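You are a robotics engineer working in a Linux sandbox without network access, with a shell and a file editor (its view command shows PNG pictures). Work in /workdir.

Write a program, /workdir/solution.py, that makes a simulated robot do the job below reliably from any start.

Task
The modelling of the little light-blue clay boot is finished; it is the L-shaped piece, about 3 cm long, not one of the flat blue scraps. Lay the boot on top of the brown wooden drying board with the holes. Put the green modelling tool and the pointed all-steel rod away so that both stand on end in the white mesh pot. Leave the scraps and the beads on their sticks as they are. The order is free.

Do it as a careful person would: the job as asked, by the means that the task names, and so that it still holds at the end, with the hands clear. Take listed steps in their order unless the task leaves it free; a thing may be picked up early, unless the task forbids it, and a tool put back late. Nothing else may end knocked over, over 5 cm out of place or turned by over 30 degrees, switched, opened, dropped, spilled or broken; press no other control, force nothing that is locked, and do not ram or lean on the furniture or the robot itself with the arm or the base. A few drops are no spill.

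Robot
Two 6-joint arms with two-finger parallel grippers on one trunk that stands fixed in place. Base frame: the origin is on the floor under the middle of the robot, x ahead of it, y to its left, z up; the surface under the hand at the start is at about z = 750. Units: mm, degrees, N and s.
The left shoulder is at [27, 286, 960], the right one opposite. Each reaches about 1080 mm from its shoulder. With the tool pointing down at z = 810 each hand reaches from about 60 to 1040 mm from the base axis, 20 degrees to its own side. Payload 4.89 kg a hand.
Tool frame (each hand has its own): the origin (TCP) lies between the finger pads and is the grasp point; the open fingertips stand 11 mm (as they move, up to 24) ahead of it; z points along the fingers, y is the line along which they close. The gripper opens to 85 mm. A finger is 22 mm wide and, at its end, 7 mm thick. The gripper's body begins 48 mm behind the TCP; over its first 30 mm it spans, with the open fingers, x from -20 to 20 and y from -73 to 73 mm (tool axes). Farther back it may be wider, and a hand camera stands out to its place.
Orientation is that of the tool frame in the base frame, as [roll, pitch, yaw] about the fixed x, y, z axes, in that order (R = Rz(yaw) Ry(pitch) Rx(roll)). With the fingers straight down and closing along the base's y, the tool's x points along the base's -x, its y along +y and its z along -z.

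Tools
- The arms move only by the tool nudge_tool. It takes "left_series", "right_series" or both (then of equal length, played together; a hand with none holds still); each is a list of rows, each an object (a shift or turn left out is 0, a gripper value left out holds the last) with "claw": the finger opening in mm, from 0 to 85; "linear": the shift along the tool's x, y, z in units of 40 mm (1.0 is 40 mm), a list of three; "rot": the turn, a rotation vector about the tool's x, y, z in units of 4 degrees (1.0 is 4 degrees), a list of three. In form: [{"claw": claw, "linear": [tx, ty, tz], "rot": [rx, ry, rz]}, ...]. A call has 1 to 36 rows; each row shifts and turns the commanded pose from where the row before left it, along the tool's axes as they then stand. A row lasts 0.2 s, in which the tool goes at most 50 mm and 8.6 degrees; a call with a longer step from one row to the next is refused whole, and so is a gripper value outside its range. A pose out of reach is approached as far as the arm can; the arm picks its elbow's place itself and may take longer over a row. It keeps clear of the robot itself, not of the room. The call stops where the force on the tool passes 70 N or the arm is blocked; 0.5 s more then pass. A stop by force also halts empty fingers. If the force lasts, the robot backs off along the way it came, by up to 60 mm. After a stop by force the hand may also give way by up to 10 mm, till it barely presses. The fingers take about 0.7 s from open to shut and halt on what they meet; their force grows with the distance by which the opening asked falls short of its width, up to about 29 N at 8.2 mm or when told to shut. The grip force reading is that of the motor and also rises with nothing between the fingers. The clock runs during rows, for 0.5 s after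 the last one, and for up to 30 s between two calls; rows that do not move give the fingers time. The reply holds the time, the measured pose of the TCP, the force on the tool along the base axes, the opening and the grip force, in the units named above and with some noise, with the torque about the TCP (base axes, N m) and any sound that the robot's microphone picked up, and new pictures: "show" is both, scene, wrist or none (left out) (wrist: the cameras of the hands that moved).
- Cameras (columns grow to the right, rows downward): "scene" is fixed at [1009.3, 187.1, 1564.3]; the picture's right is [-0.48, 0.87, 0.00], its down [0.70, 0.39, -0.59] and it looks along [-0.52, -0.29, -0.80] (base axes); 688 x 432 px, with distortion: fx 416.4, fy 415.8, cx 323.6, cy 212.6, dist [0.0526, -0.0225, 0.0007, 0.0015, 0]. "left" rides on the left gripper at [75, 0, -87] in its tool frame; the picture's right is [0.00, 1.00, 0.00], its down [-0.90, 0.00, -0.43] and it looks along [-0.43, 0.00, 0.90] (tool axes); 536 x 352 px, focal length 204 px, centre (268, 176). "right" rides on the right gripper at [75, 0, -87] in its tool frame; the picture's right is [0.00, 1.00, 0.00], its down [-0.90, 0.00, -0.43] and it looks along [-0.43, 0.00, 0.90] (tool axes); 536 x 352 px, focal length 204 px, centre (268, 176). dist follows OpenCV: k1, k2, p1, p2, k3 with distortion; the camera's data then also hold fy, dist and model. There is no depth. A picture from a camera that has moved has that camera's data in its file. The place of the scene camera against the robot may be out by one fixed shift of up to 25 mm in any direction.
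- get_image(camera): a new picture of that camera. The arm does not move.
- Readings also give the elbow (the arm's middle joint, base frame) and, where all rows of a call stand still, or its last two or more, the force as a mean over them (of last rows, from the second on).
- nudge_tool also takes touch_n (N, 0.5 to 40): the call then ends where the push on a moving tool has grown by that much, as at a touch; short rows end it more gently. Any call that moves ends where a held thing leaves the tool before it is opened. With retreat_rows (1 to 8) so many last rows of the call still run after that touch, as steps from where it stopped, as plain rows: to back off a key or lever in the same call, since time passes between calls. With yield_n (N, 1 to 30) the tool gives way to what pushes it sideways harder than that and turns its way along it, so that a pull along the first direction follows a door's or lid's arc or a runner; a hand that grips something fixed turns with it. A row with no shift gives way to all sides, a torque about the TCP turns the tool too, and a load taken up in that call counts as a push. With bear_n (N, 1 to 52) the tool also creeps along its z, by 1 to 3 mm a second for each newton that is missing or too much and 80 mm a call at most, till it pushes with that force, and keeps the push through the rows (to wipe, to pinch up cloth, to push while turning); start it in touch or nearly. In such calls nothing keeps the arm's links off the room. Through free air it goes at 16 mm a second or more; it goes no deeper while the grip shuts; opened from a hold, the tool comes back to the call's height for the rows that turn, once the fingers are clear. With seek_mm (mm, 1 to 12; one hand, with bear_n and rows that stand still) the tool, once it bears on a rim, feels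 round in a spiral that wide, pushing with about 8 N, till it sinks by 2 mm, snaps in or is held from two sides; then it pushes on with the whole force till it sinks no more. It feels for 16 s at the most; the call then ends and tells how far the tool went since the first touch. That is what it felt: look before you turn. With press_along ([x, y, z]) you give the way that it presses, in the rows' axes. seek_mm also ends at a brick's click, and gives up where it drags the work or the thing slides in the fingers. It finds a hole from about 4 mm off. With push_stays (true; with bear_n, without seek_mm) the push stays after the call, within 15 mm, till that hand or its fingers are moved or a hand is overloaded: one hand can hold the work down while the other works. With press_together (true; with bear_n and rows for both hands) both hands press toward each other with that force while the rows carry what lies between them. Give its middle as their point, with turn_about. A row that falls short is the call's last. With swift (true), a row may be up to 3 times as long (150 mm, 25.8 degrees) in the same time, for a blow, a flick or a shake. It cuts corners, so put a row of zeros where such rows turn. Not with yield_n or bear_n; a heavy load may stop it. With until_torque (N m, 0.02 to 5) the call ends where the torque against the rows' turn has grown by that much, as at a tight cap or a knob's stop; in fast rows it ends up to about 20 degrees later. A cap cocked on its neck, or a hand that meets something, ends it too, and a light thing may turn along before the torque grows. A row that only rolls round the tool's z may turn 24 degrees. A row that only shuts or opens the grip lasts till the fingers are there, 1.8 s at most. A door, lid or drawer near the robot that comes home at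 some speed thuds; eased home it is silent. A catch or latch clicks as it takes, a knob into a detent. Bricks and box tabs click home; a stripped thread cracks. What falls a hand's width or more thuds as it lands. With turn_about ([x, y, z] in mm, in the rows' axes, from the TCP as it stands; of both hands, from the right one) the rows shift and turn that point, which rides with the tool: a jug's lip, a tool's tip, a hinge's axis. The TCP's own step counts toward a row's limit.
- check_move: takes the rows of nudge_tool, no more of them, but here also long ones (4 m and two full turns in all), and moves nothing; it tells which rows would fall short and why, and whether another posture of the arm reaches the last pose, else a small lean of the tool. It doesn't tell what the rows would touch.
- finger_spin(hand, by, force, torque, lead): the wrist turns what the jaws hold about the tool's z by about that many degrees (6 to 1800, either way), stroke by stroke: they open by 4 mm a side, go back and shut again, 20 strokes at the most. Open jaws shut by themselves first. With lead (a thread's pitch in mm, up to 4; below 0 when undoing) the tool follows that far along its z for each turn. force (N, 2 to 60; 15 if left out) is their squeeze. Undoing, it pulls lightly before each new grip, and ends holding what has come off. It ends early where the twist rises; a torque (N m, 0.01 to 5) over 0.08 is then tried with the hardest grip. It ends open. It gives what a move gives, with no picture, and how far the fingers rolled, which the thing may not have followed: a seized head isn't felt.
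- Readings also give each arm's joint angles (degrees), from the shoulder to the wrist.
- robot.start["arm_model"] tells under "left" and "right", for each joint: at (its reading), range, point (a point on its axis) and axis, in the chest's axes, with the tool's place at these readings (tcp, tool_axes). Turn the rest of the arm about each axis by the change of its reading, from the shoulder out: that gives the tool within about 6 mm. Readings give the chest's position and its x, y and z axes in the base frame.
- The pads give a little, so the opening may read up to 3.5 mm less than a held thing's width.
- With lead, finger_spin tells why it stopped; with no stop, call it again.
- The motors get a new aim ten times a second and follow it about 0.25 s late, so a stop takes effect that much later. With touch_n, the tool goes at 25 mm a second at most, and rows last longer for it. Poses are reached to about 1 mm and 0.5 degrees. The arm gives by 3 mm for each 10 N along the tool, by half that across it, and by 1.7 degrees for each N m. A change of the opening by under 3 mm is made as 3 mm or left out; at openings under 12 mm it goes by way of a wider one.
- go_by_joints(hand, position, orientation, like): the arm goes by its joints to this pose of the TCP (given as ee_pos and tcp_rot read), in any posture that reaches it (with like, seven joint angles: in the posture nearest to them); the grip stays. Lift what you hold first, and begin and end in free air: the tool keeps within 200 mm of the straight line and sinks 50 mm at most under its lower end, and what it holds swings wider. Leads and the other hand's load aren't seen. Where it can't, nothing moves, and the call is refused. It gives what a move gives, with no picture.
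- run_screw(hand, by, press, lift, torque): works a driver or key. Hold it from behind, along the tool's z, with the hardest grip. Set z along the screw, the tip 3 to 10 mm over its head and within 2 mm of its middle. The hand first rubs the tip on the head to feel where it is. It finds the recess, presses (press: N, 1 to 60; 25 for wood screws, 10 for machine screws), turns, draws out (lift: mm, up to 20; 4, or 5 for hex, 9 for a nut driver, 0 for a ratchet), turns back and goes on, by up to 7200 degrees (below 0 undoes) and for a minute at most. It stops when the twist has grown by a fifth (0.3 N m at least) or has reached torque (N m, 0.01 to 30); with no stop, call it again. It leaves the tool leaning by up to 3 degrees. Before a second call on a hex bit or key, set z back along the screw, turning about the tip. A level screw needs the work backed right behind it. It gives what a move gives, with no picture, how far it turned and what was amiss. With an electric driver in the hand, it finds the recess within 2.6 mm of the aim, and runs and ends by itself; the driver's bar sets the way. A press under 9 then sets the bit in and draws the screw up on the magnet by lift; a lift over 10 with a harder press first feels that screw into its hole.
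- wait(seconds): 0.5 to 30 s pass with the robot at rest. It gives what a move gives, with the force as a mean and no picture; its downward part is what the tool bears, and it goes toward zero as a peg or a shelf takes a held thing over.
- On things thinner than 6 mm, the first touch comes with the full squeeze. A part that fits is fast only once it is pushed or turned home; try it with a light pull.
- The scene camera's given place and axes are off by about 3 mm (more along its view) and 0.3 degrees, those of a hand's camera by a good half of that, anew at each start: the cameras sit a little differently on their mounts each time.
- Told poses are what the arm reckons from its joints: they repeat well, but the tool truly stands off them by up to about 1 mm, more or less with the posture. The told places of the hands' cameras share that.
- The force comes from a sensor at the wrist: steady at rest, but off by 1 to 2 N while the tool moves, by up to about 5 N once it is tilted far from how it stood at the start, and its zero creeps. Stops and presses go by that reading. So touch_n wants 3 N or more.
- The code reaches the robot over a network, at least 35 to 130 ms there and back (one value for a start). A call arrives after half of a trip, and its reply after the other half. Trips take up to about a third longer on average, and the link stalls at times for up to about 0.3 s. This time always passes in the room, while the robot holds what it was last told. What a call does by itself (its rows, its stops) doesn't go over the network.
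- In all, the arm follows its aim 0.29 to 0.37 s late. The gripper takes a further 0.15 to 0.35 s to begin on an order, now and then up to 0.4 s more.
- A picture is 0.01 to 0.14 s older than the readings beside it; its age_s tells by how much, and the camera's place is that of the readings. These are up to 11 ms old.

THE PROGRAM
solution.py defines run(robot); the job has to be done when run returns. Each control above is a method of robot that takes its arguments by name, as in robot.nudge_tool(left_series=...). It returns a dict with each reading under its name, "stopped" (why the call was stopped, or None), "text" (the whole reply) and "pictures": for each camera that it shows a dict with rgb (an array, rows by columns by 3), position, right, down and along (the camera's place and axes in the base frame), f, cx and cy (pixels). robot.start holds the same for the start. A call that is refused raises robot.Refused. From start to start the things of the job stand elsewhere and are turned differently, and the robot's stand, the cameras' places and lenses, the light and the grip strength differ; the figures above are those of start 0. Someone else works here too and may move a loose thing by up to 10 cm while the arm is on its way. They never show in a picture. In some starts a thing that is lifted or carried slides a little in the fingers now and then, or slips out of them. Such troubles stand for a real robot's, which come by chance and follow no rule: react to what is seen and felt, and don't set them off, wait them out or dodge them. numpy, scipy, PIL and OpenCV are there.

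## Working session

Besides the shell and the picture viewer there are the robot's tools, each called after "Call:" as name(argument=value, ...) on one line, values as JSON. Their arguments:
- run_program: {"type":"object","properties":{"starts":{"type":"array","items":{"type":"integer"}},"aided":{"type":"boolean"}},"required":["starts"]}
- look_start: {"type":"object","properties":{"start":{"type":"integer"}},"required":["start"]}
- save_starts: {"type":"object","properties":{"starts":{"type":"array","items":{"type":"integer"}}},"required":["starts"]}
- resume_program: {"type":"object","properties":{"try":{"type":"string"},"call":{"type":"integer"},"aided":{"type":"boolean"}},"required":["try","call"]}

Start 0 reads:
t: 0.0
left_ee_pos: [586.5, 152.5, 997.0]
left_tcp_rot: [180.0, -0.1, -180.0]
left_ft_force: [0.0, 0.0, 0.0]
left_moment: [0.0, 0.0, 0.0]
left_grip_width: 85.3
left_gripper_force: 0.1
left_joint angles: [13.8, 14.5, 0.0, 95.3, 109.7, 90.0, 13.8]
left_elbow: [162.1, 388.0, 1371.8]
right_ee_pos: [579.1, -283.1, 1016.7]
right_tcp_rot: [180.0, 0.0, -180.0]
right_ft_force: [0.0, 0.0, 0.0]
right_moment: [0.0, 0.0, 0.0]
right_grip_width: 85.3
right_gripper_force: 0.1
right_joint angles: [0.3, 6.5, 0.0, 101.9, 108.4, 90.0, 0.3]
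right_elbow: [108.2, -413.1, 1381.9]
chest position: [-0.1, 0.1, 960.2]
chest axes: [[1.0, -0.0002, 0.0], [0.0002, 1.0, 0.0], [0.0, 0.0, 1.0]]
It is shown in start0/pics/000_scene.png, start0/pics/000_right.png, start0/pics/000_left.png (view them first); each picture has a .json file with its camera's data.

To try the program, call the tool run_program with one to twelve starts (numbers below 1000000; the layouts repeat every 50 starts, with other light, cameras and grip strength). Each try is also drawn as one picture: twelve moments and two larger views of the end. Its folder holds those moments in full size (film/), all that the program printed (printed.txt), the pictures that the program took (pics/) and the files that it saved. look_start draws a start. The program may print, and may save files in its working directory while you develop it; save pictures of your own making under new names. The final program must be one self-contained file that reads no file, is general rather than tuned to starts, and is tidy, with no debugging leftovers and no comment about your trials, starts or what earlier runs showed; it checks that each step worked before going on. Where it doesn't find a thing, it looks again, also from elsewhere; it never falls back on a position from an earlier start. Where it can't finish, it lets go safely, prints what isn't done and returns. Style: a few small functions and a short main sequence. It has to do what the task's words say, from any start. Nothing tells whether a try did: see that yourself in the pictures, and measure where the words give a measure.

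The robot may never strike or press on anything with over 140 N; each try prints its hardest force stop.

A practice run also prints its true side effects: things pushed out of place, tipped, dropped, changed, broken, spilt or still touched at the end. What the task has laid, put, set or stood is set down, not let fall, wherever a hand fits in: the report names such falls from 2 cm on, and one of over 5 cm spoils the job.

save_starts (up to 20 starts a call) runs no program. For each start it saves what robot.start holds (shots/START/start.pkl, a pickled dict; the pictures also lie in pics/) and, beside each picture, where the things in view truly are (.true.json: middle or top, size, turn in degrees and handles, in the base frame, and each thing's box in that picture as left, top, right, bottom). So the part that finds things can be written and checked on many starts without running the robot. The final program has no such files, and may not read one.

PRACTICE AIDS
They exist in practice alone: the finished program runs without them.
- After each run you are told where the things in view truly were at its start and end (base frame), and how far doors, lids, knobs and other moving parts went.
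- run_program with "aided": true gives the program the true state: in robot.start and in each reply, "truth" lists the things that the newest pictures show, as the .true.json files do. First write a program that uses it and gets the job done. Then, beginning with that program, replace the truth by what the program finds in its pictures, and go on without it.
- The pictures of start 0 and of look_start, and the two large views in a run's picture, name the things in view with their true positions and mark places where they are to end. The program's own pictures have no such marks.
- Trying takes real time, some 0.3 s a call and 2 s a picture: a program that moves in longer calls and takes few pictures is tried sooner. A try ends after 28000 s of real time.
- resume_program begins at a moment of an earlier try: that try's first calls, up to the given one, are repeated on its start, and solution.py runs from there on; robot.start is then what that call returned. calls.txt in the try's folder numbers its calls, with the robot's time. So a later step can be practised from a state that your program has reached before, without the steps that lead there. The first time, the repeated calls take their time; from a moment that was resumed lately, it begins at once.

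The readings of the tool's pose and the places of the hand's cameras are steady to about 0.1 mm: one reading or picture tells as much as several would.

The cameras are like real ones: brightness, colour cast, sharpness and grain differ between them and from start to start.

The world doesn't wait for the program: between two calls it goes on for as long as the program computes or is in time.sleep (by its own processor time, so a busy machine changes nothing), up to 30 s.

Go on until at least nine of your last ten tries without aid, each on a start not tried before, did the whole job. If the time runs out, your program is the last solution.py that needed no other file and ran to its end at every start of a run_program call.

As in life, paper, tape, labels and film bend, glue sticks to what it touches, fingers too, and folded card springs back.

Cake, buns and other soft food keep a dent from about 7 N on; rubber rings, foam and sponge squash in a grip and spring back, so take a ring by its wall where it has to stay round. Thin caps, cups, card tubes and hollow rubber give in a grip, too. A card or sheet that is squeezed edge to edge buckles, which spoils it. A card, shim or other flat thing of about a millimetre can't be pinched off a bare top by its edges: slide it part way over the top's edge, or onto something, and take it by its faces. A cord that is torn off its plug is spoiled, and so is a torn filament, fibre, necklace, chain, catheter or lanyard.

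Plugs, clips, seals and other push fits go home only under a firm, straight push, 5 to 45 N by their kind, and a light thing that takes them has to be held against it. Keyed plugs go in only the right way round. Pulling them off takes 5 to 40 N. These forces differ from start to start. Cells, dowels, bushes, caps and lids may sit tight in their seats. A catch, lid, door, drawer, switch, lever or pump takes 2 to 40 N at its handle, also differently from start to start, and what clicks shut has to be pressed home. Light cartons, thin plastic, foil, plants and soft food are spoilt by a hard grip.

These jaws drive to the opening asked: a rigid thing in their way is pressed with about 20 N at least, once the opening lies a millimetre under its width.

```bash
cd /workdir; ls -laR . | head -50; cat start0/pics/*.json; nproc; python3 -c "import cv2, scipy, numpy; print(cv2.__version__, scipy.__version__, numpy.__version__)"; pip list 2>/dev/null
```

```text
.:
total 16
drwxr-xr-x  4 agent agent 4096 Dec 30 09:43 .
drwxr-xr-x 22 root  root  4096 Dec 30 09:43 ..
drwxr-xr-x  2 agent agent 4096 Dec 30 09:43 pics
drwxr-xr-x  3 agent agent 4096 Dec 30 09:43 start0

./pics:
total 8
drwxr-xr-x 2 agent agent 4096 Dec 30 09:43 .
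drwxr-xr-x 4 agent agent 4096 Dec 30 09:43 ..

./start0:
total 12
drwxr-xr-x 3 agent agent 4096 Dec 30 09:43 .
drwxr-xr-x 4 agent agent 4096 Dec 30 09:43 ..
drwxr-xr-x 2 agent agent 4096 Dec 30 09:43 pics

./start0/pics:
total 1100
drwxr-xr-x 2 agent agent   4096 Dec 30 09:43 .
drwxr-xr-x 3 agent agent   4096 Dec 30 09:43 ..
-rw-r--r-- 1 agent agent    194 Jan  1  1970 000_left.json
-rw-r--r-- 1 agent agent 285135 Jan  1  1970 000_left.png
-rw-r--r-- 1 agent agent    195 Jan  1  1970 000_right.json
-rw-r--r-- 1 agent agent 287261 Jan  1  1970 000_right.png
-rw-r--r-- 1 agent agent    275 Jan  1  1970 000_scene.json
-rw-r--r-- 1 agent agent 527417 Jan  1  1970 000_scene.png
{"position": [510.8, 152.4, 1083.5], "right": [-0.0004, 1.0, 0.0025], "down": [0.9033, -0.0008, 0.4291], "along": [0.4291, 0.0024, -0.9033], "f": 203.6, "cx": 268.0, "cy": 176.0, "age_s": 0.032}{"position": [504.0, -283.1, 1104.1], "right": [-0.0007, 1.0, 0.0022], "down": [0.9022, -0.0003, 0.4311], "along": [0.4311, 0.0023, -0.9022], "f": 203.6, "cx": 268.0, "cy": 176.0, "age_s": 0.029}{"position": [1009.3, 187.1, 1564.3], "right": [-0.4846, 0.8748, 0.0], "down": [0.7031, 0.3895, -0.5949], "along": [-0.5204, -0.2883, -0.8038], "f": 416.4, "cx": 323.6, "cy": 212.6, "fy": 415.8, "dist": [0.0526, -0.0225, 0.0007, 0.0015, 0], "model": "radial", "age_s": 0.059}2
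4.12.0 1.16.1 2.3.5
```

View /workdir/start0/pics/000_scene.png

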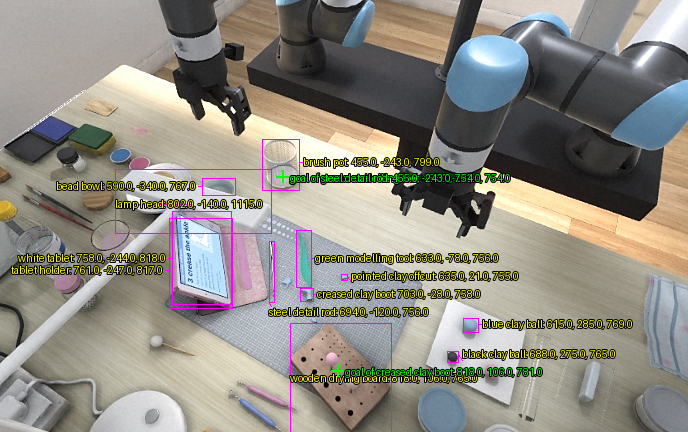

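View /workdir/start0/pics/000_right.png

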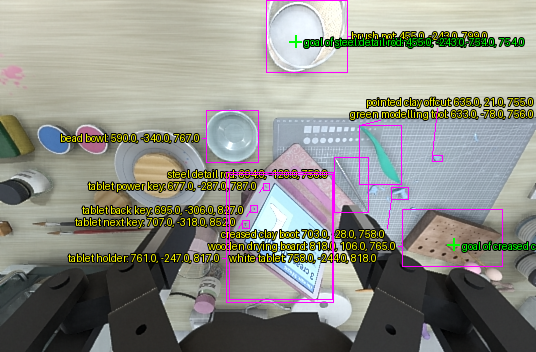

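View /workdir/start0/pics/000_left.png

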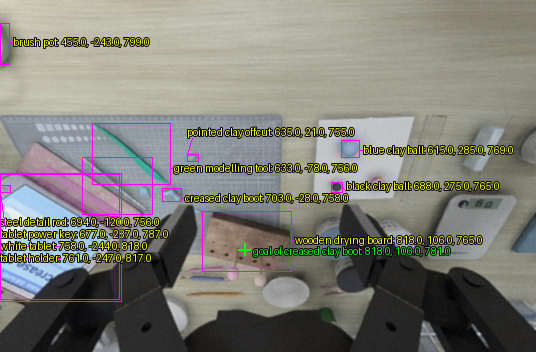

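Call:
save_starts(starts=[0,1,2,3,4,5,6,7,8,9,10,11,12,13,14,15,16,17,18,19])

```text
shots/0: start.pkl, pics/000_scene.true.json, pics/000_right.true.json, pics/000_left.true.json
shots/1: start.pkl, pics/000_scene.true.json, pics/000_right.true.json, pics/000_left.true.json
shots/2: start.pkl, pics/000_scene.true.json, pics/000_right.true.json, pics/000_left.true.json
shots/3: start.pkl, pics/000_scene.true.json, pics/000_right.true.json, pics/000_left.true.json
shots/4: start.pkl, pics/000_scene.true.json, pics/000_right.true.json, pics/000_left.true.json
shots/5: start.pkl, pics/000_scene.true.json, pics/000_right.true.json, pics/000_left.true.json
shots/6: start.pkl, pics/000_scene.true.json, pics/000_right.true.json, pics/000_left.true.json
shots/7: start.pkl, pics/000_scene.true.json, pics/000_right.true.json, pics/000_left.true.json
shots/8: start.pkl, pics/000_scene.true.json, pics/000_right.true.json, pics/000_left.true.json
shots/9: start.pkl, pics/000_scene.true.json, pics/000_right.true.json, pics/000_left.true.json
shots/10: start.pkl, pics/000_scene.true.json, pics/000_right.true.json, pics/000_left.true.json
shots/11: start.pkl, pics/000_scene.true.json, pics/000_right.true.json, pics/000_left.true.json
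shots/12: start.pkl, pics/000_scene.true.json, pics/000_right.true.json, pics/000_left.true.json
shots/13: start.pkl, pics/000_scene.true.json, pics/000_right.true.json, pics/000_left.true.json
shots/14: start.pkl, pics/000_scene.true.json, pics/000_right.true.json, pics/000_left.true.json
shots/15: start.pkl, pics/000_scene.true.json, pics/000_right.true.json, pics/000_left.true.json
shots/16: start.pkl, pics/000_scene.true.json, pics/000_right.true.json, pics/000_left.true.json
shots/17: start.pkl, pics/000_scene.true.json, pics/000_right.true.json, pics/000_left.true.json
shots/18: start.pkl, pics/000_scene.true.json, pics/000_right.true.json, pics/000_left.true.json
shots/19: start.pkl, pics/000_scene.true.json, pics/000_right.true.json, pics/000_left.true.json
```

```bash
cd /workdir; ls -R shots/0; for c in scene right left; do cat shots/0/pics/000_$c.true.json; echo; done; python3 -c "
import pickle
d=pickle.load(open('shots/0/start.pkl','rb'))
for k,v in d.items():
    if k=='pictures':
        for c,p in v.items(): print(c,{a:(b if a!='rgb' else b.shape) for a,b in p.items()})
    else: print(k,repr(v))
"
```

```text
shots/0:
pics
start.pkl

shots/0/pics:
000_left.json
000_left.png
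000_left.true.json
000_right.json
000_right.png
000_right.true.json
000_scene.json
000_scene.png
000_scene.true.json
{"time_s": 0.0, "things": [{"name": "creased clay boot", "centre": [703.0, -28.0, 758.0], "corners": [[707.0, -42.0, 760.0], [709.0, -17.0, 761.0], [695.0, -21.0, 760.0], [703.0, -41.0, 759.0]], "top_z": 764.0, "box": [300, 288, 313, 301]}, {"name": "wooden drying board", "centre": [818.0, 106.0, 765.0], "size": [160.0, 100.0, 25.0], "yaw": -108.0, "tilt": 0, "foot_top_z": [753.0, 778.0], "box": [290, 323, 391, 432]}, {"name": "green modelling tool", "centre": [633.0, -78.0, 756.0], "size": [150.0, 18.0, 6.0], "yaw": 37.0, "tilt": 0, "foot_top_z": [753.0, 759.0], "box": [296, 230, 311, 287]}, {"name": "pot", "top": [455.0, -243.0, 754.0], "size": [55.0, 55.0], "yaw": 25.0}, {"name": "steel detail rod", "centre": [694.0, -120.0, 756.0], "size": [148.0, 7.0, 7.0], "yaw": 36.0, "tilt": 1, "foot_top_z": [751.0, 762.0], "box": [269, 241, 274, 302]}, {"name": "tablet next key", "centre": [707.0, -318.0, 852.0], "handles": [[706.0, -317.0, 853.0]], "moves": "slides", "axis": [0.58, -0.61, -0.54], "now": -0.0, "shut_open": [0.0, 1.0]}, {"name": "tablet back key", "centre": [695.0, -306.0, 827.0], "handles": [[695.0, -305.0, 828.0]], "moves": "slides", "axis": [0.58, -0.61, -0.54], "now": -0.0, "shut_open": [0.0, 1.0]}, {"name": "tablet power key", "centre": [677.0, -287.0, 787.0], "handles": [[677.0, -287.0, 787.0]], "moves": "slides", "axis": [0.58, -0.61, -0.54], "now": -0.0, "shut_open": [0.0, 1.0]}, {"name": "bead bowl", "centre": [590.0, -340.0, 767.0], "size": [84.0, 82.0, 33.0], "yaw": -90.0, "tilt": 0, "foot_top_z": [750.0, 783.0], "box": [202, 178, 235, 195]}, {"name": "brush pot", "centre": [455.0, -243.0, 799.0], "size": [80.0, 80.0, 98.0], "yaw": 25.0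, "tilt": 0, "foot_top_z": [750.0, 848.0], "box": [262, 139, 299, 190]}, {"name": "blue clay ball", "centre": [615.0, 285.0, 769.0], "corners": [[626.0, 279.0, 766.0], [621.0, 297.0, 768.0], [603.0, 291.0, 766.0], [608.0, 273.0, 767.0]], "top_z": 781.0, "box": [463, 318, 478, 332]}, {"name": "white tablet", "centre": [758.0, -244.0, 818.0], "size": [200.0, 135.0, 7.0], "yaw": -136.0, "tilt": 57, "foot_top_z": [760.0, 877.0], "box": [172, 211, 231, 304]}, {"name": "tablet holder", "centre": [761.0, -247.0, 817.0], "moves": "turns", "axis": [-0.72, -0.69, 0.0], "pivot": [770.0, -257.0, 832.0], "now": 0.1, "shut_open": [0.0, -45.0], "box": [169, 218, 232, 308]}, {"name": "pointed clay offcut", "centre": [635.0, 21.0, 755.0], "corners": [[641.0, 22.0, 754.0], [635.0, 29.0, 756.0], [631.0, 20.0, 755.0], [633.0, 15.0, 755.0]], "top_z": 758.0, "box": [341, 274, 347, 280]}, {"name": "black clay ball", "centre": [688.0, 275.0, 765.0], "corners": [[695.0, 270.0, 765.0], [692.0, 283.0, 763.0], [680.0, 276.0, 765.0], [684.0, 267.0, 763.0]], "top_z": 773.0, "box": [447, 351, 458, 362]}, {"name": "lamp head", "centre": [802.0, -140.0, 1115.0], "handles": [[803.0, -237.0, 1089.0]], "moves": "turns", "axis": [1.0, 0.0, 0.0], "pivot": [803.0, -140.0, 1115.0], "now": 15.0, "shut_open": [0.0, 30.0], "box": [115, 169, 271, 233]}]}
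{"time_s": 0.0, "things": [{"name": "creased clay boot", "centre": [703.0, -28.0, 758.0], "corners": [[707.0, -42.0, 760.0], [709.0, -17.0, 761.0], [695.0, -21.0, 760.0], [703.0, -41.0, 759.0]], "top_z": 764.0, "box": [391, 187, 408, 199]}, {"name": "wooden drying board", "centre": [818.0, 106.0, 765.0], "size": [160.0, 100.0, 25.0], "yaw": -108.0, "tilt": 0, "foot_top_z": [753.0, 778.0], "box": [402, 209, 502, 266]}, {"name": "green modelling tool", "centre": [633.0, -78.0, 756.0], "size": [150.0, 18.0, 6.0], "yaw": 37.0, "tilt": 0, "foot_top_z": [753.0, 759.0], "box": [359, 125, 401, 184]}, {"name": "pot", "top": [455.0, -243.0, 754.0], "size": [55.0, 55.0], "yaw": 25.0}, {"name": "steel detail rod", "centre": [694.0, -120.0, 756.0], "size": [148.0, 7.0, 7.0], "yaw": 36.0, "tilt": 1, "foot_top_z": [751.0, 762.0], "box": [334, 157, 368, 212]}, {"name": "tablet next key", "centre": [707.0, -318.0, 852.0], "handles": [[706.0, -317.0, 853.0]], "moves": "slides", "axis": [0.58, -0.61, -0.54], "now": -0.0, "shut_open": [0.0, 1.0], "box": [242, 220, 249, 228]}, {"name": "tablet back key", "centre": [695.0, -306.0, 827.0], "handles": [[695.0, -305.0, 828.0]], "moves": "slides", "axis": [0.58, -0.61, -0.54], "now": -0.0, "shut_open": [0.0, 1.0], "box": [250, 205, 257, 212]}, {"name": "tablet power key", "centre": [677.0, -287.0, 787.0], "handles": [[677.0, -287.0, 787.0]], "moves": "slides", "axis": [0.58, -0.61, -0.54], "now": -0.0, "shut_open": [0.0, 1.0], "box": [263, 183, 269, 190]}, {"name": "bead bowl", "centre": [590.0, -340.0, 767.0], "size": [84.0, 82.0, 33.0], "yaw": -90.0, "tilt": 0, "foot_top_z": [750.0, 783.0], "box": [206, 110, 258, 162]}, {"name": "brush pot", "centre": [455.0, -243.0, 799.0], "size": [80.0, 80.0, 98.0], "yaw": 25.0, "tilt": 0, "foot_top_z": [750.0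, 848.0], "box": [266, 0, 347, 72]}, {"name": "blue clay ball", "centre": [615.0, 285.0, 769.0], "corners": [[626.0, 279.0, 766.0], [621.0, 297.0, 768.0], [603.0, 291.0, 766.0], [608.0, 273.0, 767.0]], "top_z": 781.0}, {"name": "white tablet", "centre": [758.0, -244.0, 818.0], "size": [200.0, 135.0, 7.0], "yaw": -136.0, "tilt": 57, "foot_top_z": [760.0, 877.0], "box": [229, 174, 332, 299]}, {"name": "tablet holder", "centre": [761.0, -247.0, 817.0], "moves": "turns", "axis": [-0.72, -0.69, 0.0], "pivot": [770.0, -257.0, 832.0], "now": 0.1, "shut_open": [0.0, -45.0], "box": [226, 172, 333, 302]}, {"name": "pointed clay offcut", "centre": [635.0, 21.0, 755.0], "corners": [[641.0, 22.0, 754.0], [635.0, 29.0, 756.0], [631.0, 20.0, 755.0], [633.0, 15.0, 755.0]], "top_z": 758.0, "box": [432, 155, 442, 161]}, {"name": "black clay ball", "centre": [688.0, 275.0, 765.0], "corners": [[695.0, 270.0, 765.0], [692.0, 283.0, 763.0], [680.0, 276.0, 765.0], [684.0, 267.0, 763.0]], "top_z": 773.0}, {"name": "lamp head", "centre": [802.0, -140.0, 1115.0], "handles": [[803.0, -237.0, 1089.0]], "moves": "turns", "axis": [1.0, 0.0, 0.0], "pivot": [803.0, -140.0, 1115.0], "now": 15.0, "shut_open": [0.0, 30.0]}]}
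{"time_s": 0.0, "things": [{"name": "creased clay boot", "centre": [703.0, -28.0, 758.0], "corners": [[707.0, -42.0, 760.0], [709.0, -17.0, 761.0], [695.0, -21.0, 760.0], [703.0, -41.0, 759.0]], "top_z": 764.0, "box": [162, 188, 181, 201]}, {"name": "wooden drying board", "centre": [818.0, 106.0, 765.0], "size": [160.0, 100.0, 25.0], "yaw": -108.0, "tilt": 0, "foot_top_z": [753.0, 778.0], "box": [202, 211, 291, 271]}, {"name": "green modelling tool", "centre": [633.0, -78.0, 756.0], "size": [150.0, 18.0, 6.0], "yaw": 37.0, "tilt": 0, "foot_top_z": [753.0, 759.0], "box": [92, 123, 170, 184]}, {"name": "pot", "top": [455.0, -243.0, 754.0], "size": [55.0, 55.0], "yaw": 25.0}, {"name": "steel detail rod", "centre": [694.0, -120.0, 756.0], "size": [148.0, 7.0, 7.0], "yaw": 36.0, "tilt": 1, "foot_top_z": [751.0, 762.0], "box": [82, 157, 152, 214]}, {"name": "tablet next key", "centre": [707.0, -318.0, 852.0], "handles": [[706.0, -317.0, 853.0]], "moves": "slides", "axis": [0.58, -0.61, -0.54], "now": -0.0, "shut_open": [0.0, 1.0]}, {"name": "tablet back key", "centre": [695.0, -306.0, 827.0], "handles": [[695.0, -305.0, 828.0]], "moves": "slides", "axis": [0.58, -0.61, -0.54], "now": -0.0, "shut_open": [0.0, 1.0]}, {"name": "tablet power key", "centre": [677.0, -287.0, 787.0], "handles": [[677.0, -287.0, 787.0]], "moves": "slides", "axis": [0.58, -0.61, -0.54], "now": -0.0, "shut_open": [0.0, 1.0], "box": [0, 185, 10, 192]}, {"name": "bead bowl", "centre": [590.0, -340.0, 767.0], "size": [84.0, 82.0, 33.0], "yaw": -90.0, "tilt": 0, "foot_top_z": [750.0, 783.0]}, {"name": "brush pot", "centre": [455.0, -243.0, 799.0], "size": [80.0, 80.0, 98.0], "yaw": 25.0, "tilt": 0, "foot_top_z": [750.0, 848.0], "box": [0, 23, 9, 64]}, {"name": "blue clay ball", "centre": [615.0, 285.0, 769.0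], "corners": [[626.0, 279.0, 766.0], [621.0, 297.0, 768.0], [603.0, 291.0, 766.0], [608.0, 273.0, 767.0]], "top_z": 781.0, "box": [341, 140, 359, 157]}, {"name": "white tablet", "centre": [758.0, -244.0, 818.0], "size": [200.0, 135.0, 7.0], "yaw": -136.0, "tilt": 57, "foot_top_z": [760.0, 877.0], "box": [0, 174, 119, 299]}, {"name": "tablet holder", "centre": [761.0, -247.0, 817.0], "moves": "turns", "axis": [-0.72, -0.69, 0.0], "pivot": [770.0, -257.0, 832.0], "now": 0.1, "shut_open": [0.0, -45.0], "box": [0, 173, 121, 301]}, {"name": "pointed clay offcut", "centre": [635.0, 21.0, 755.0], "corners": [[641.0, 22.0, 754.0], [635.0, 29.0, 756.0], [631.0, 20.0, 755.0], [633.0, 15.0, 755.0]], "top_z": 758.0, "box": [187, 154, 198, 161]}, {"name": "black clay ball", "centre": [688.0, 275.0, 765.0], "corners": [[695.0, 270.0, 765.0], [692.0, 283.0, 763.0], [680.0, 276.0, 765.0], [684.0, 267.0, 763.0]], "top_z": 773.0, "box": [331, 182, 342, 192]}, {"name": "lamp head", "centre": [802.0, -140.0, 1115.0], "handles": [[803.0, -237.0, 1089.0]], "moves": "turns", "axis": [1.0, 0.0, 0.0], "pivot": [803.0, -140.0, 1115.0], "now": 15.0, "shut_open": [0.0, 30.0]}]}
stopped None
text 't: 0.0\nleft_ee_pos: [586.5, 152.5, 997.0]\nleft_tcp_rot: [180.0, -0.1, -180.0]\nleft_ft_force: [0.0, 0.0, 0.0]\nleft_moment: [0.0, 0.0, 0.0]\nleft_grip_width: 85.3\nleft_gripper_force: 0.1\nleft_joint angles: [13.8, 14.5, 0.0, 95.3, 109.7, 90.0, 13.8]\nleft_elbow: [162.1, 388.0, 1371.8]\nright_ee_pos: [579.1, -283.1, 1016.7]\nright_tcp_rot: [180.0, 0.0, -180.0]\nright_ft_force: [0.0, 0.0, 0.0]\nright_moment: [0.0, 0.0, 0.0]\nright_grip_width: 85.3\nright_gripper_force: 0.1\nright_joint angles: [0.3, 6.5, 0.0, 101.9, 108.4, 90.0, 0.3]\nright_elbow: [108.2, -413.1, 1381.9]\nchest position: [-0.1, 0.1, 960.2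]\nchest axes: [[1.0, -0.0002, 0.0], [0.0002, 1.0, 0.0], [0.0, 0.0, 1.0]]'
t 0.0
left_ee_pos [586.5, 152.5, 997.0]
left_tcp_rot [180.0, -0.1, -180.0]
left_ft_force [0.0, 0.0, 0.0]
left_moment [0.0, 0.0, 0.0]
left_grip_width 85.3
left_gripper_force 0.1
left_joint angles [13.8, 14.5, 0.0, 95.3, 109.7, 90.0, 13.8]
left_elbow [162.1, 388.0, 1371.8]
right_ee_pos [579.1, -283.1, 1016.7]
right_tcp_rot [180.0, 0.0, -180.0]
right_ft_force [0.0, 0.0, 0.0]
right_moment [0.0, 0.0, 0.0]
right_grip_width 85.3
right_gripper_force 0.1
right_joint angles [0.3, 6.5, 0.0, 101.9, 108.4, 90.0, 0.3]
right_elbow [108.2, -413.1, 1381.9]
chest position [-0.1, 0.1, 960.2]
chest axes [[1.0, -0.0002, 0.0], [0.0002, 1.0, 0.0], [0.0, 0.0, 1.0]]
scene {'position': array([1009.3,  187.1, 1564.3]), 'right': array([-0.4846,  0.8748,  0.    ]), 'down': array([ 0.7031,  0.3895, -0.5949]), 'along': array([-0.5204, -0.2883, -0.8038]), 'f': 416.4, 'cx': 323.6, 'cy': 212.6, 'fy': 415.8, 'dist': array([ 0.0526, -0.0225,  0.0007,  0.0015,  0.    ]), 'model': 'radial', 'age_s': 0.059, 'rgb': (432, 688, 3)}
right {'position': array([ 504. , -283.1, 1104.1]), 'right': array([-7.0e-04,  1.0e+00,  2.2e-03]), 'down': array([ 9.022e-01, -3.000e-04,  4.311e-01]), 'along': array([ 0.4311,  0.0023, -0.9022]), 'f': 203.6, 'cx': 268.0, 'cy': 176.0, 'age_s': 0.029, 'rgb': (352, 536, 3)}
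left {'position': array([ 510.8,  152.4, 1083.5]), 'right': array([-4.0e-04,  1.0e+00,  2.5e-03]), 'down': array([ 9.033e-01, -8.000e-04,  4.291e-01]), 'along': array([ 0.4291,  0.0024, -0.9033]), 'f': 203.6, 'cx': 268.0, 'cy': 176.0, 'age_s': 0.032, 'rgb': (352, 536, 3)}
arm_model {'left': {'at': [13.81, 14.47, 0.0, 95.25, 109.66, 89.98, 13.79], 'range': [[-170.0, 170.0], [-95.0, 112.0], [0.0, 0.0], [2.0, 164.0], [-66.0, 273.0], [-170.0, 170.0], [-175.0, 175.0]], 'point': [[60.0, 420.0, 0.0], [27.1, 286.0, 0.0], [27.1, 286.0, 0.0], [161.5, 387.9, 411.5], [519.8, 299.8, 279.2], [489.5, 176.5, 279.2], [586.5, 152.6, 179.1]], 'axis': [[0.0, 0.0, -1.0], [0.2386, 0.9711, 0.0], [0.0, 0.0, 0.0], [0.2386, 0.9711, 0.0], [-0.2386, -0.9711, 0.0], [0.9711, -0.2386, -0.0012], [0.0012, 0.0, 1.0]], 'slides': [False, False, False, False, False, False, False], 'tcp': [586.3, 152.6, 37.1], 'tool_axes': [[-1.0, 0.0003, 0.0012], [0.0003, 1.0, 0.0], [-0.0012, 0.0, -1.0]]}, 'right': {'at': [0.34, 6.47, 0.0, 101.91, 108.42, 90.0, 0.34], 'range': [[-170.0, 170.0], [-95.0, 112.0], [0.0, 0.0], [2.0, 164.0], [-66.0, 273.0], [-170.0, 170.0], [-175.0, 175.0]], 'point': [[60.0, -420.0, 0.0], [59.2, -282.0, 0.0], [59.2, -282.0, 0.0], [107.8, -412.7, 422.3], [479.8, -410.5, 298.7], [479.1, -283.5, 298.7], [579.2, -283.0, 198.8]], 'axis': [[0.0, 0.0, 1.0], [-0.0059, 1.0, 0.0], [0.0, 0.0, 0.0], [-0.0059, 1.0, 0.0], [0.0059, -1.0, 0.0], [-1.0, -0.0059, -0.0008], [0.0008, 0.0, -1.0]], 'slides': [False, False, False, False, False, False, False], 'tcp': [579.3, -283.0, 56.7], 'tool_axes': [[-1.0, 0.0001, -0.0008], [0.0001, 1.0, 0.0], [0.0008, 0.0, -1.0]]}}
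```

Call:
save_starts(starts=[20,21,22,23,24,25,26,27,28,29])

```text
shots/20: start.pkl, pics/000_scene.true.json, pics/000_right.true.json, pics/000_left.true.json
shots/21: start.pkl, pics/000_scene.true.json, pics/000_right.true.json, pics/000_left.true.json
shots/22: start.pkl, pics/000_scene.true.json, pics/000_right.true.json, pics/000_left.true.json
shots/23: start.pkl, pics/000_scene.true.json, pics/000_right.true.json, pics/000_left.true.json
shots/24: start.pkl, pics/000_scene.true.json, pics/000_right.true.json, pics/000_left.true.json
shots/25: start.pkl, pics/000_scene.true.json, pics/000_right.true.json, pics/000_left.true.json
shots/26: start.pkl, pics/000_scene.true.json, pics/000_right.true.json, pics/000_left.true.json
shots/27: start.pkl, pics/000_scene.true.json, pics/000_right.true.json, pics/000_left.true.json
shots/28: start.pkl, pics/000_scene.true.json, pics/000_right.true.json, pics/000_left.true.json
shots/29: start.pkl, pics/000_scene.true.json, pics/000_right.true.json, pics/000_left.true.json
```

```bash
cd /workdir; mkdir -p dev; cat > dev/sheet.py <<'E'
import pickle,cv2,numpy as np,sys,json
def load(s): return pickle.load(open(f'/workdir/shots/{s}/start.pkl','rb'))
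def truth(s):
    T={}
    for c in('scene','left','right'):
        for t in json.load(open(f'/workdir/shots/{s}/pics/000_{c}.true.json'))['things']: T.setdefault(t['name'],t)
    return T
if __name__=='__main__':
    for k in range(5):
        ims=[]
        for s in range(k*6,k*6+6):
            im=load(s)['pictures']['scene']['rgb'][:,:,::-1].copy()
            cv2.putText(im,str(s),(5,25),0,0.9,(0,0,255),2); ims.append(im)
        cv2.imwrite(f'/workdir/dev/scene{k}.png',np.vstack([np.hstack(ims[i:i+2]) for i in (0,2,4)]))
    for s in range(30):
        T=truth(s); d=load(s)
        def f(n):
            t=T.get(n)
            if not t: return n+' none'
            return f"{t['centre']} {t.get('yaw','')}"
        print(s,'boot',f('creased clay boot'),'board',f('wooden drying board'),'green',f('green modelling tool'),'rod',f('steel detail rod'),'pot',f('brush pot'))
    for s in range(30):
        T=truth(s); d=load(s)
        print(s,'tab',f('white tablet'),'lamp',f('lamp head'),'bowl',f('bead bowl'),'off',f('pointed clay offcut'),d['left_ee_pos'],d['right_ee_pos'],d['pictures']['scene']['position'])
    print(set(n for s in range(30) for n in truth(s)))
E
python3 dev/sheet.py
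```

```text
0 boot [703.0, -28.0, 758.0]  board [818.0, 106.0, 765.0] -108.0 green [633.0, -78.0, 756.0] 37.0 rod [694.0, -120.0, 756.0] 36.0 pot [455.0, -243.0, 799.0] 25.0
1 boot [653.0, -78.0, 758.0]  board [768.0, 56.0, 765.0] -108.0 green [583.0, -128.0, 756.0] 37.0 rod [644.0, -170.0, 756.0] 36.0 pot brush pot none
2 boot [603.0, -28.0, 758.0]  board [718.0, 106.0, 765.0] -108.0 green [533.0, -78.0, 756.0] 37.0 rod [594.0, -120.0, 756.0] 36.0 pot brush pot none
3 boot [603.0, -78.0, 758.0]  board [718.0, 56.0, 765.0] -108.0 green [533.0, -128.0, 756.0] 37.0 rod [594.0, -170.0, 756.0] 36.0 pot brush pot none
4 boot [653.0, -28.0, 758.0]  board [768.0, 106.0, 765.0] -108.0 green [583.0, -78.0, 756.0] 37.0 rod [644.0, -120.0, 756.0] 36.0 pot brush pot none
5 boot [603.0, -28.0, 758.0]  board [718.0, 106.0, 765.0] -108.0 green [533.0, -78.0, 756.0] 37.0 rod [594.0, -120.0, 756.0] 36.0 pot brush pot none
6 boot [603.0, 22.0, 758.0]  board [718.0, 156.0, 765.0] -108.0 green [533.0, -28.0, 756.0] 37.0 rod [594.0, -70.0, 756.0] 36.0 pot brush pot none
7 boot [603.0, -28.0, 758.0]  board [718.0, 106.0, 765.0] -108.0 green [533.0, -78.0, 756.0] 37.0 rod [594.0, -120.0, 756.0] 36.0 pot brush pot none
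8 boot [653.0, -78.0, 758.0]  board [768.0, 56.0, 765.0] -108.0 green [583.0, -128.0, 756.0] 37.0 rod [644.0, -170.0, 756.0] 36.0 pot brush pot none
9 boot [653.0, 22.0, 758.0]  board [768.0, 156.0, 765.0] -108.0 green [583.0, -28.0, 756.0] 37.0 rod [644.0, -70.0, 756.0] 36.0 pot brush pot none
10 boot [653.0, -28.0, 758.0]  board [768.0, 106.0, 765.0] -108.0 green [583.0, -78.0, 756.0] 37.0 rod [644.0, -120.0, 756.0] 36.0 pot brush pot none
11 boot [653.0, -28.0, 758.0]  board [768.0, 106.0, 765.0] -108.0 green [583.0, -78.0, 756.0] 37.0 rod [644.0, -120.0, 756.0] 36.0 pot [367.0, -312.0, 799.0] -15.0
12 boot [703.0, -28.0, 758.0]  board [818.0, 106.0, 765.0] -108.0 green [633.0, -78.0, 756.0] 37.0 rod [694.0, -120.0, 756.0] 36.0 pot brush pot none
13 boot [653.0, 22.0, 758.0]  board [768.0, 156.0, 765.0] -108.0 green [583.0, -28.0, 756.0] 37.0 rod [644.0, -70.0, 756.0] 36.0 pot brush pot none
14 boot [653.0, -28.0, 758.0]  board [768.0, 106.0, 765.0] -108.0 green [583.0, -78.0, 756.0] 37.0 rod [644.0, -120.0, 756.0] 36.0 pot brush pot none
15 boot [603.0, 122.0, 758.0]  board [718.0, 256.0, 765.0] -108.0 green [533.0, 72.0, 756.0] 37.0 rod [594.0, 30.0, 756.0] 36.0 pot brush pot none
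16 boot [703.0, -78.0, 758.0]  board [818.0, 56.0, 765.0] -108.0 green [633.0, -128.0, 756.0] 37.0 rod [694.0, -170.0, 756.0] 36.0 pot [377.0, -533.0, 799.0] 48.0
17 boot [653.0, -78.0, 758.0]  board [768.0, 56.0, 765.0] -108.0 green [583.0, -128.0, 756.0] 37.0 rod [644.0, -170.0, 756.0] 36.0 pot [410.0, -213.0, 799.0] -112.0
18 boot [653.0, 72.0, 758.0]  board [768.0, 206.0, 765.0] -108.0 green [583.0, 22.0, 756.0] 37.0 rod [644.0, -20.0, 756.0] 36.0 pot brush pot none
19 boot [603.0, -78.0, 758.0]  board [718.0, 56.0, 765.0] -108.0 green [533.0, -128.0, 756.0] 37.0 rod [594.0, -170.0, 756.0] 36.0 pot brush pot none
20 boot [653.0, -78.0, 758.0]  board [768.0, 56.0, 765.0] -108.0 green [583.0, -128.0, 756.0] 37.0 rod [644.0, -170.0, 756.0] 36.0 pot brush pot none
21 boot [653.0, -28.0, 758.0]  board [768.0, 106.0, 765.0] -108.0 green [583.0, -78.0, 756.0] 37.0 rod [644.0, -120.0, 756.0] 36.0 pot brush pot none
22 boot [703.0, -78.0, 758.0]  board [818.0, 56.0, 765.0] -108.0 green [633.0, -128.0, 756.0] 37.0 rod [694.0, -170.0, 756.0] 36.0 pot [393.0, -494.0, 799.0] 50.0
23 boot [703.0, -28.0, 758.0]  board [818.0, 106.0, 765.0] -108.0 green [633.0, -78.0, 756.0] 37.0 rod [694.0, -120.0, 756.0] 36.0 pot [449.0, -482.0, 799.0] -32.0
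24 boot [653.0, -28.0, 758.0]  board [768.0, 106.0, 765.0] -108.0 green [583.0, -78.0, 756.0] 37.0 rod [644.0, -120.0, 756.0] 36.0 pot brush pot none
25 boot [653.0, -78.0, 758.0]  board [768.0, 56.0, 765.0] -108.0 green [583.0, -128.0, 756.0] 37.0 rod [644.0, -170.0, 756.0] 36.0 pot brush pot none
26 boot [603.0, -28.0, 758.0]  board [718.0, 106.0, 765.0] -108.0 green [533.0, -78.0, 756.0] 37.0 rod [594.0, -120.0, 756.0] 36.0 pot brush pot none
27 boot [653.0, -28.0, 758.0]  board [768.0, 106.0, 765.0] -108.0 green [583.0, -78.0, 756.0] 37.0 rod [644.0, -120.0, 756.0] 36.0 pot brush pot none
28 boot [703.0, 22.0, 758.0]  board [818.0, 156.0, 765.0] -108.0 green [633.0, -28.0, 756.0] 37.0 rod [694.0, -70.0, 756.0] 36.0 pot [383.0, -198.0, 799.0] 49.0
29 boot [703.0, -28.0, 758.0]  board [818.0, 106.0, 765.0] -108.0 green [633.0, -78.0, 756.0] 37.0 rod [694.0, -120.0, 756.0] 36.0 pot brush pot none
0 tab [758.0, -244.0, 818.0] -136.0 lamp [802.0, -140.0, 1115.0]  bowl [590.0, -340.0, 767.0] -90.0 off [635.0, 21.0, 755.0]  [586.5, 152.5, 997.0] [579.1, -283.1, 1016.7] [1009.3  187.1 1564.3]
1 tab white tablet none lamp lamp head none bowl bead bowl none off [585.0, -29.0, 755.0]  [644.3, 55.8, 979.4] [601.0, -526.4, 985.3] [ -66.4 -733.3 1375. ]
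2 tab [658.0, -244.0, 818.0] -136.0 lamp [702.0, -140.0, 1115.0]  bowl bead bowl none off pointed clay offcut none [517.5, 214.5, 1016.5] [628.1, -334.8, 1060.9] [ 957.   260.1 1465.3]
3 tab [658.0, -294.0, 818.0] -136.0 lamp [702.0, -190.0, 1115.0]  bowl bead bowl none off pointed clay offcut none [531.7, 177.5, 976.8] [564.1, -282.8, 1063.5] [ 885.6  437.6 1875.6]
4 tab white tablet none lamp lamp head none bowl bead bowl none off [585.0, 21.0, 755.0]  [640.9, 88.0, 1000.5] [650.1, -435.8, 1004.5] [ 292.2 -697.6 1644. ]
5 tab [658.0, -244.0, 818.0] -136.0 lamp [702.0, -140.0, 1115.0]  bowl bead bowl none off pointed clay offcut none [563.1, 277.4, 1025.6] [631.8, -286.9, 1069.2] [ 932.   313.9 1465.4]
6 tab [658.0, -194.0, 818.0] -136.0 lamp [702.0, -90.0, 1115.0]  bowl bead bowl none off pointed clay offcut none [671.0, 375.6, 1001.5] [587.8, -278.6, 1026.8] [ 851.1  340.2 1588.9]
7 tab [658.0, -244.0, 818.0] -136.0 lamp [702.0, -140.0, 1115.0]  bowl bead bowl none off pointed clay offcut none [614.6, 173.3, 1043.7] [606.4, -335.3, 1015.0] [ 427.5  648.9 1326.1]
8 tab [708.0, -294.0, 818.0] -136.0 lamp [752.0, -190.0, 1115.0]  bowl bead bowl none off pointed clay offcut none [583.6, 126.6, 1055.3] [692.5, -377.3, 1046.4] [ 852.9  382.4 1416.5]
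9 tab [708.0, -194.0, 818.0] -136.0 lamp [752.0, -90.0, 1115.0]  bowl bead bowl none off pointed clay offcut none [565.4, 252.3, 1061.5] [664.7, -315.3, 1073.0] [ 997.5  374.7 1459.3]
10 tab [708.0, -244.0, 818.0] -136.0 lamp [752.0, -140.0, 1115.0]  bowl bead bowl none off pointed clay offcut none [549.9, 107.9, 1050.3] [715.2, -346.6, 1021.8] [ 869.8  371.6 1551.2]
11 tab white tablet none lamp lamp head none bowl [540.0, -340.0, 767.0] -90.0 off pointed clay offcut none [645.0, 159.7, 1006.9] [501.2, -324.5, 1011.1] [ 845.8 -678.9 1398.9]
12 tab [758.0, -244.0, 818.0] -136.0 lamp [802.0, -140.0, 1115.0]  bowl [590.0, -340.0, 767.0] -90.0 off pointed clay offcut none [666.6, 336.5, 1073.5] [635.1, -268.5, 1043.2] [ 987.1  361.1 1495.6]
13 tab [708.0, -194.0, 818.0] -136.0 lamp [752.0, -90.0, 1115.0]  bowl bead bowl none off pointed clay offcut none [644.1, 205.1, 1012.2] [693.2, -292.0, 1051.1] [1004.2  205.4 1515.9]
14 tab [708.0, -244.0, 818.0] -136.0 lamp lamp head none bowl [540.0, -340.0, 767.0] -90.0 off pointed clay offcut none [570.5, 198.4, 1066.3] [597.5, -413.2, 1005.7] [ 928.3  305.  1505.1]
15 tab [658.0, -94.0, 818.0] -136.0 lamp [702.0, 10.0, 1115.0]  bowl bead bowl none off pointed clay offcut none [596.5, 275.1, 982.6] [652.2, -162.3, 996.4] [ 925.6  358.3 1612.3]
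16 tab white tablet none lamp lamp head none bowl [590.0, -390.0, 767.0] -90.0 off [635.0, -29.0, 755.0]  [551.3, 99.9, 1045.1] [514.8, -466.1, 989.6] [ 729.7  332.2 1597.2]
17 tab [708.0, -294.0, 818.0] -136.0 lamp lamp head none bowl [540.0, -390.0, 767.0] -90.0 off pointed clay offcut none [544.5, 133.5, 1072.6] [500.0, -368.1, 1021.1] [ 990.8  182.3 1480.1]
18 tab [708.0, -144.0, 818.0] -136.0 lamp [752.0, -40.0, 1115.0]  bowl bead bowl none off pointed clay offcut none [675.2, 303.0, 1072.5] [648.7, -317.1, 1069.7] [ 287.8 -731.3 1371.3]
19 tab white tablet none lamp [702.0, -190.0, 1115.0]  bowl bead bowl none off pointed clay offcut none [636.0, 46.1, 1009.7] [608.1, -487.6, 1002.9] [ 923.6  157.8 1535.5]
20 tab white tablet none lamp lamp head none bowl [540.0, -390.0, 767.0] -90.0 off [585.0, -29.0, 755.0]  [549.9, 108.9, 974.3] [575.5, -426.5, 1040.5] [ 124.8 -860.1 1325.2]
21 tab white tablet none lamp lamp head none bowl bead bowl none off pointed clay offcut none [665.1, 239.3, 1012.4] [508.9, -332.4, 1066.7] [ 852.2  320.4 1603.2]
22 tab white tablet none lamp lamp head none bowl [590.0, -390.0, 767.0] -90.0 off [635.0, -29.0, 755.0]  [643.9, 58.9, 984.7] [532.7, -484.5, 983.4] [ -36.3 -698.8 1378.1]
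23 tab white tablet none lamp lamp head none bowl [590.0, -340.0, 767.0] -90.0 off [635.0, 21.0, 755.0]  [550.4, 106.0, 969.6] [512.8, -358.5, 1029.1] [1040.    99.6 1600.7]
24 tab [708.0, -244.0, 818.0] -136.0 lamp lamp head none bowl [540.0, -340.0, 767.0] -90.0 off [585.0, 21.0, 755.0]  [540.7, 148.0, 1015.8] [506.4, -311.7, 1033.1] [ 852.2 -585.7 1669.7]
25 tab white tablet none lamp lamp head none bowl [540.0, -390.0, 767.0] -90.0 off pointed clay offcut none [577.8, 151.5, 1058.3] [581.5, -479.4, 1060.7] [ 951.8  293.3 1440.8]
26 tab [658.0, -244.0, 818.0] -136.0 lamp [702.0, -140.0, 1115.0]  bowl bead bowl none off pointed clay offcut none [592.6, 206.9, 1027.7] [529.1, -186.3, 991.1] [  85.9  806.6 1632.7]
27 tab [708.0, -244.0, 818.0] -136.0 lamp [752.0, -140.0, 1115.0]  bowl bead bowl none off pointed clay offcut none [672.2, 172.8, 1002.8] [670.2, -361.4, 1043.3] [ 994.4  177.6 1522.9]
28 tab [758.0, -194.0, 818.0] -136.0 lamp lamp head none bowl [590.0, -290.0, 767.0] -90.0 off pointed clay offcut none [513.7, 224.1, 1065.0] [556.4, -326.5, 1029.8] [ 909.8  413.8 1515.6]
29 tab [758.0, -244.0, 818.0] -136.0 lamp [802.0, -140.0, 1115.0]  bowl bead bowl none off pointed clay offcut none [700.4, 277.6, 1020.9] [692.8, -360.3, 1050.1] [ 393.  -496.9 1568.8]
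{'water bottle', 'brush pot', 'modelling turntable', 'lid', 'steel detail rod', 'white work tile', 'blue clay tub', 'lamp head', 'blue clay ball', 'pot', 'large display base', 'pink bead stick', 'lamp arm', 'pink tablet case', 'creased clay boot', 'black clay tub lid', 'rinse glass', 'pink clay bead', 'turntable plate', 'pink clay ball', 'white clay tub', 'beige clay bead', 'oval clay offcut', 'bead jar lid', 'wooden drying board', 'pink paint pan', 'pointed clay offcut', 'black clay ball', 'blue clay tub lid', 'tablet next key', 'tablet power key', 'tablet back key', 'tablet holder', 'bead bowl', 'tablet case stand', 'green modelling tool', 'beige bead stick', 'white clay tub lid', 'white tablet'}
```

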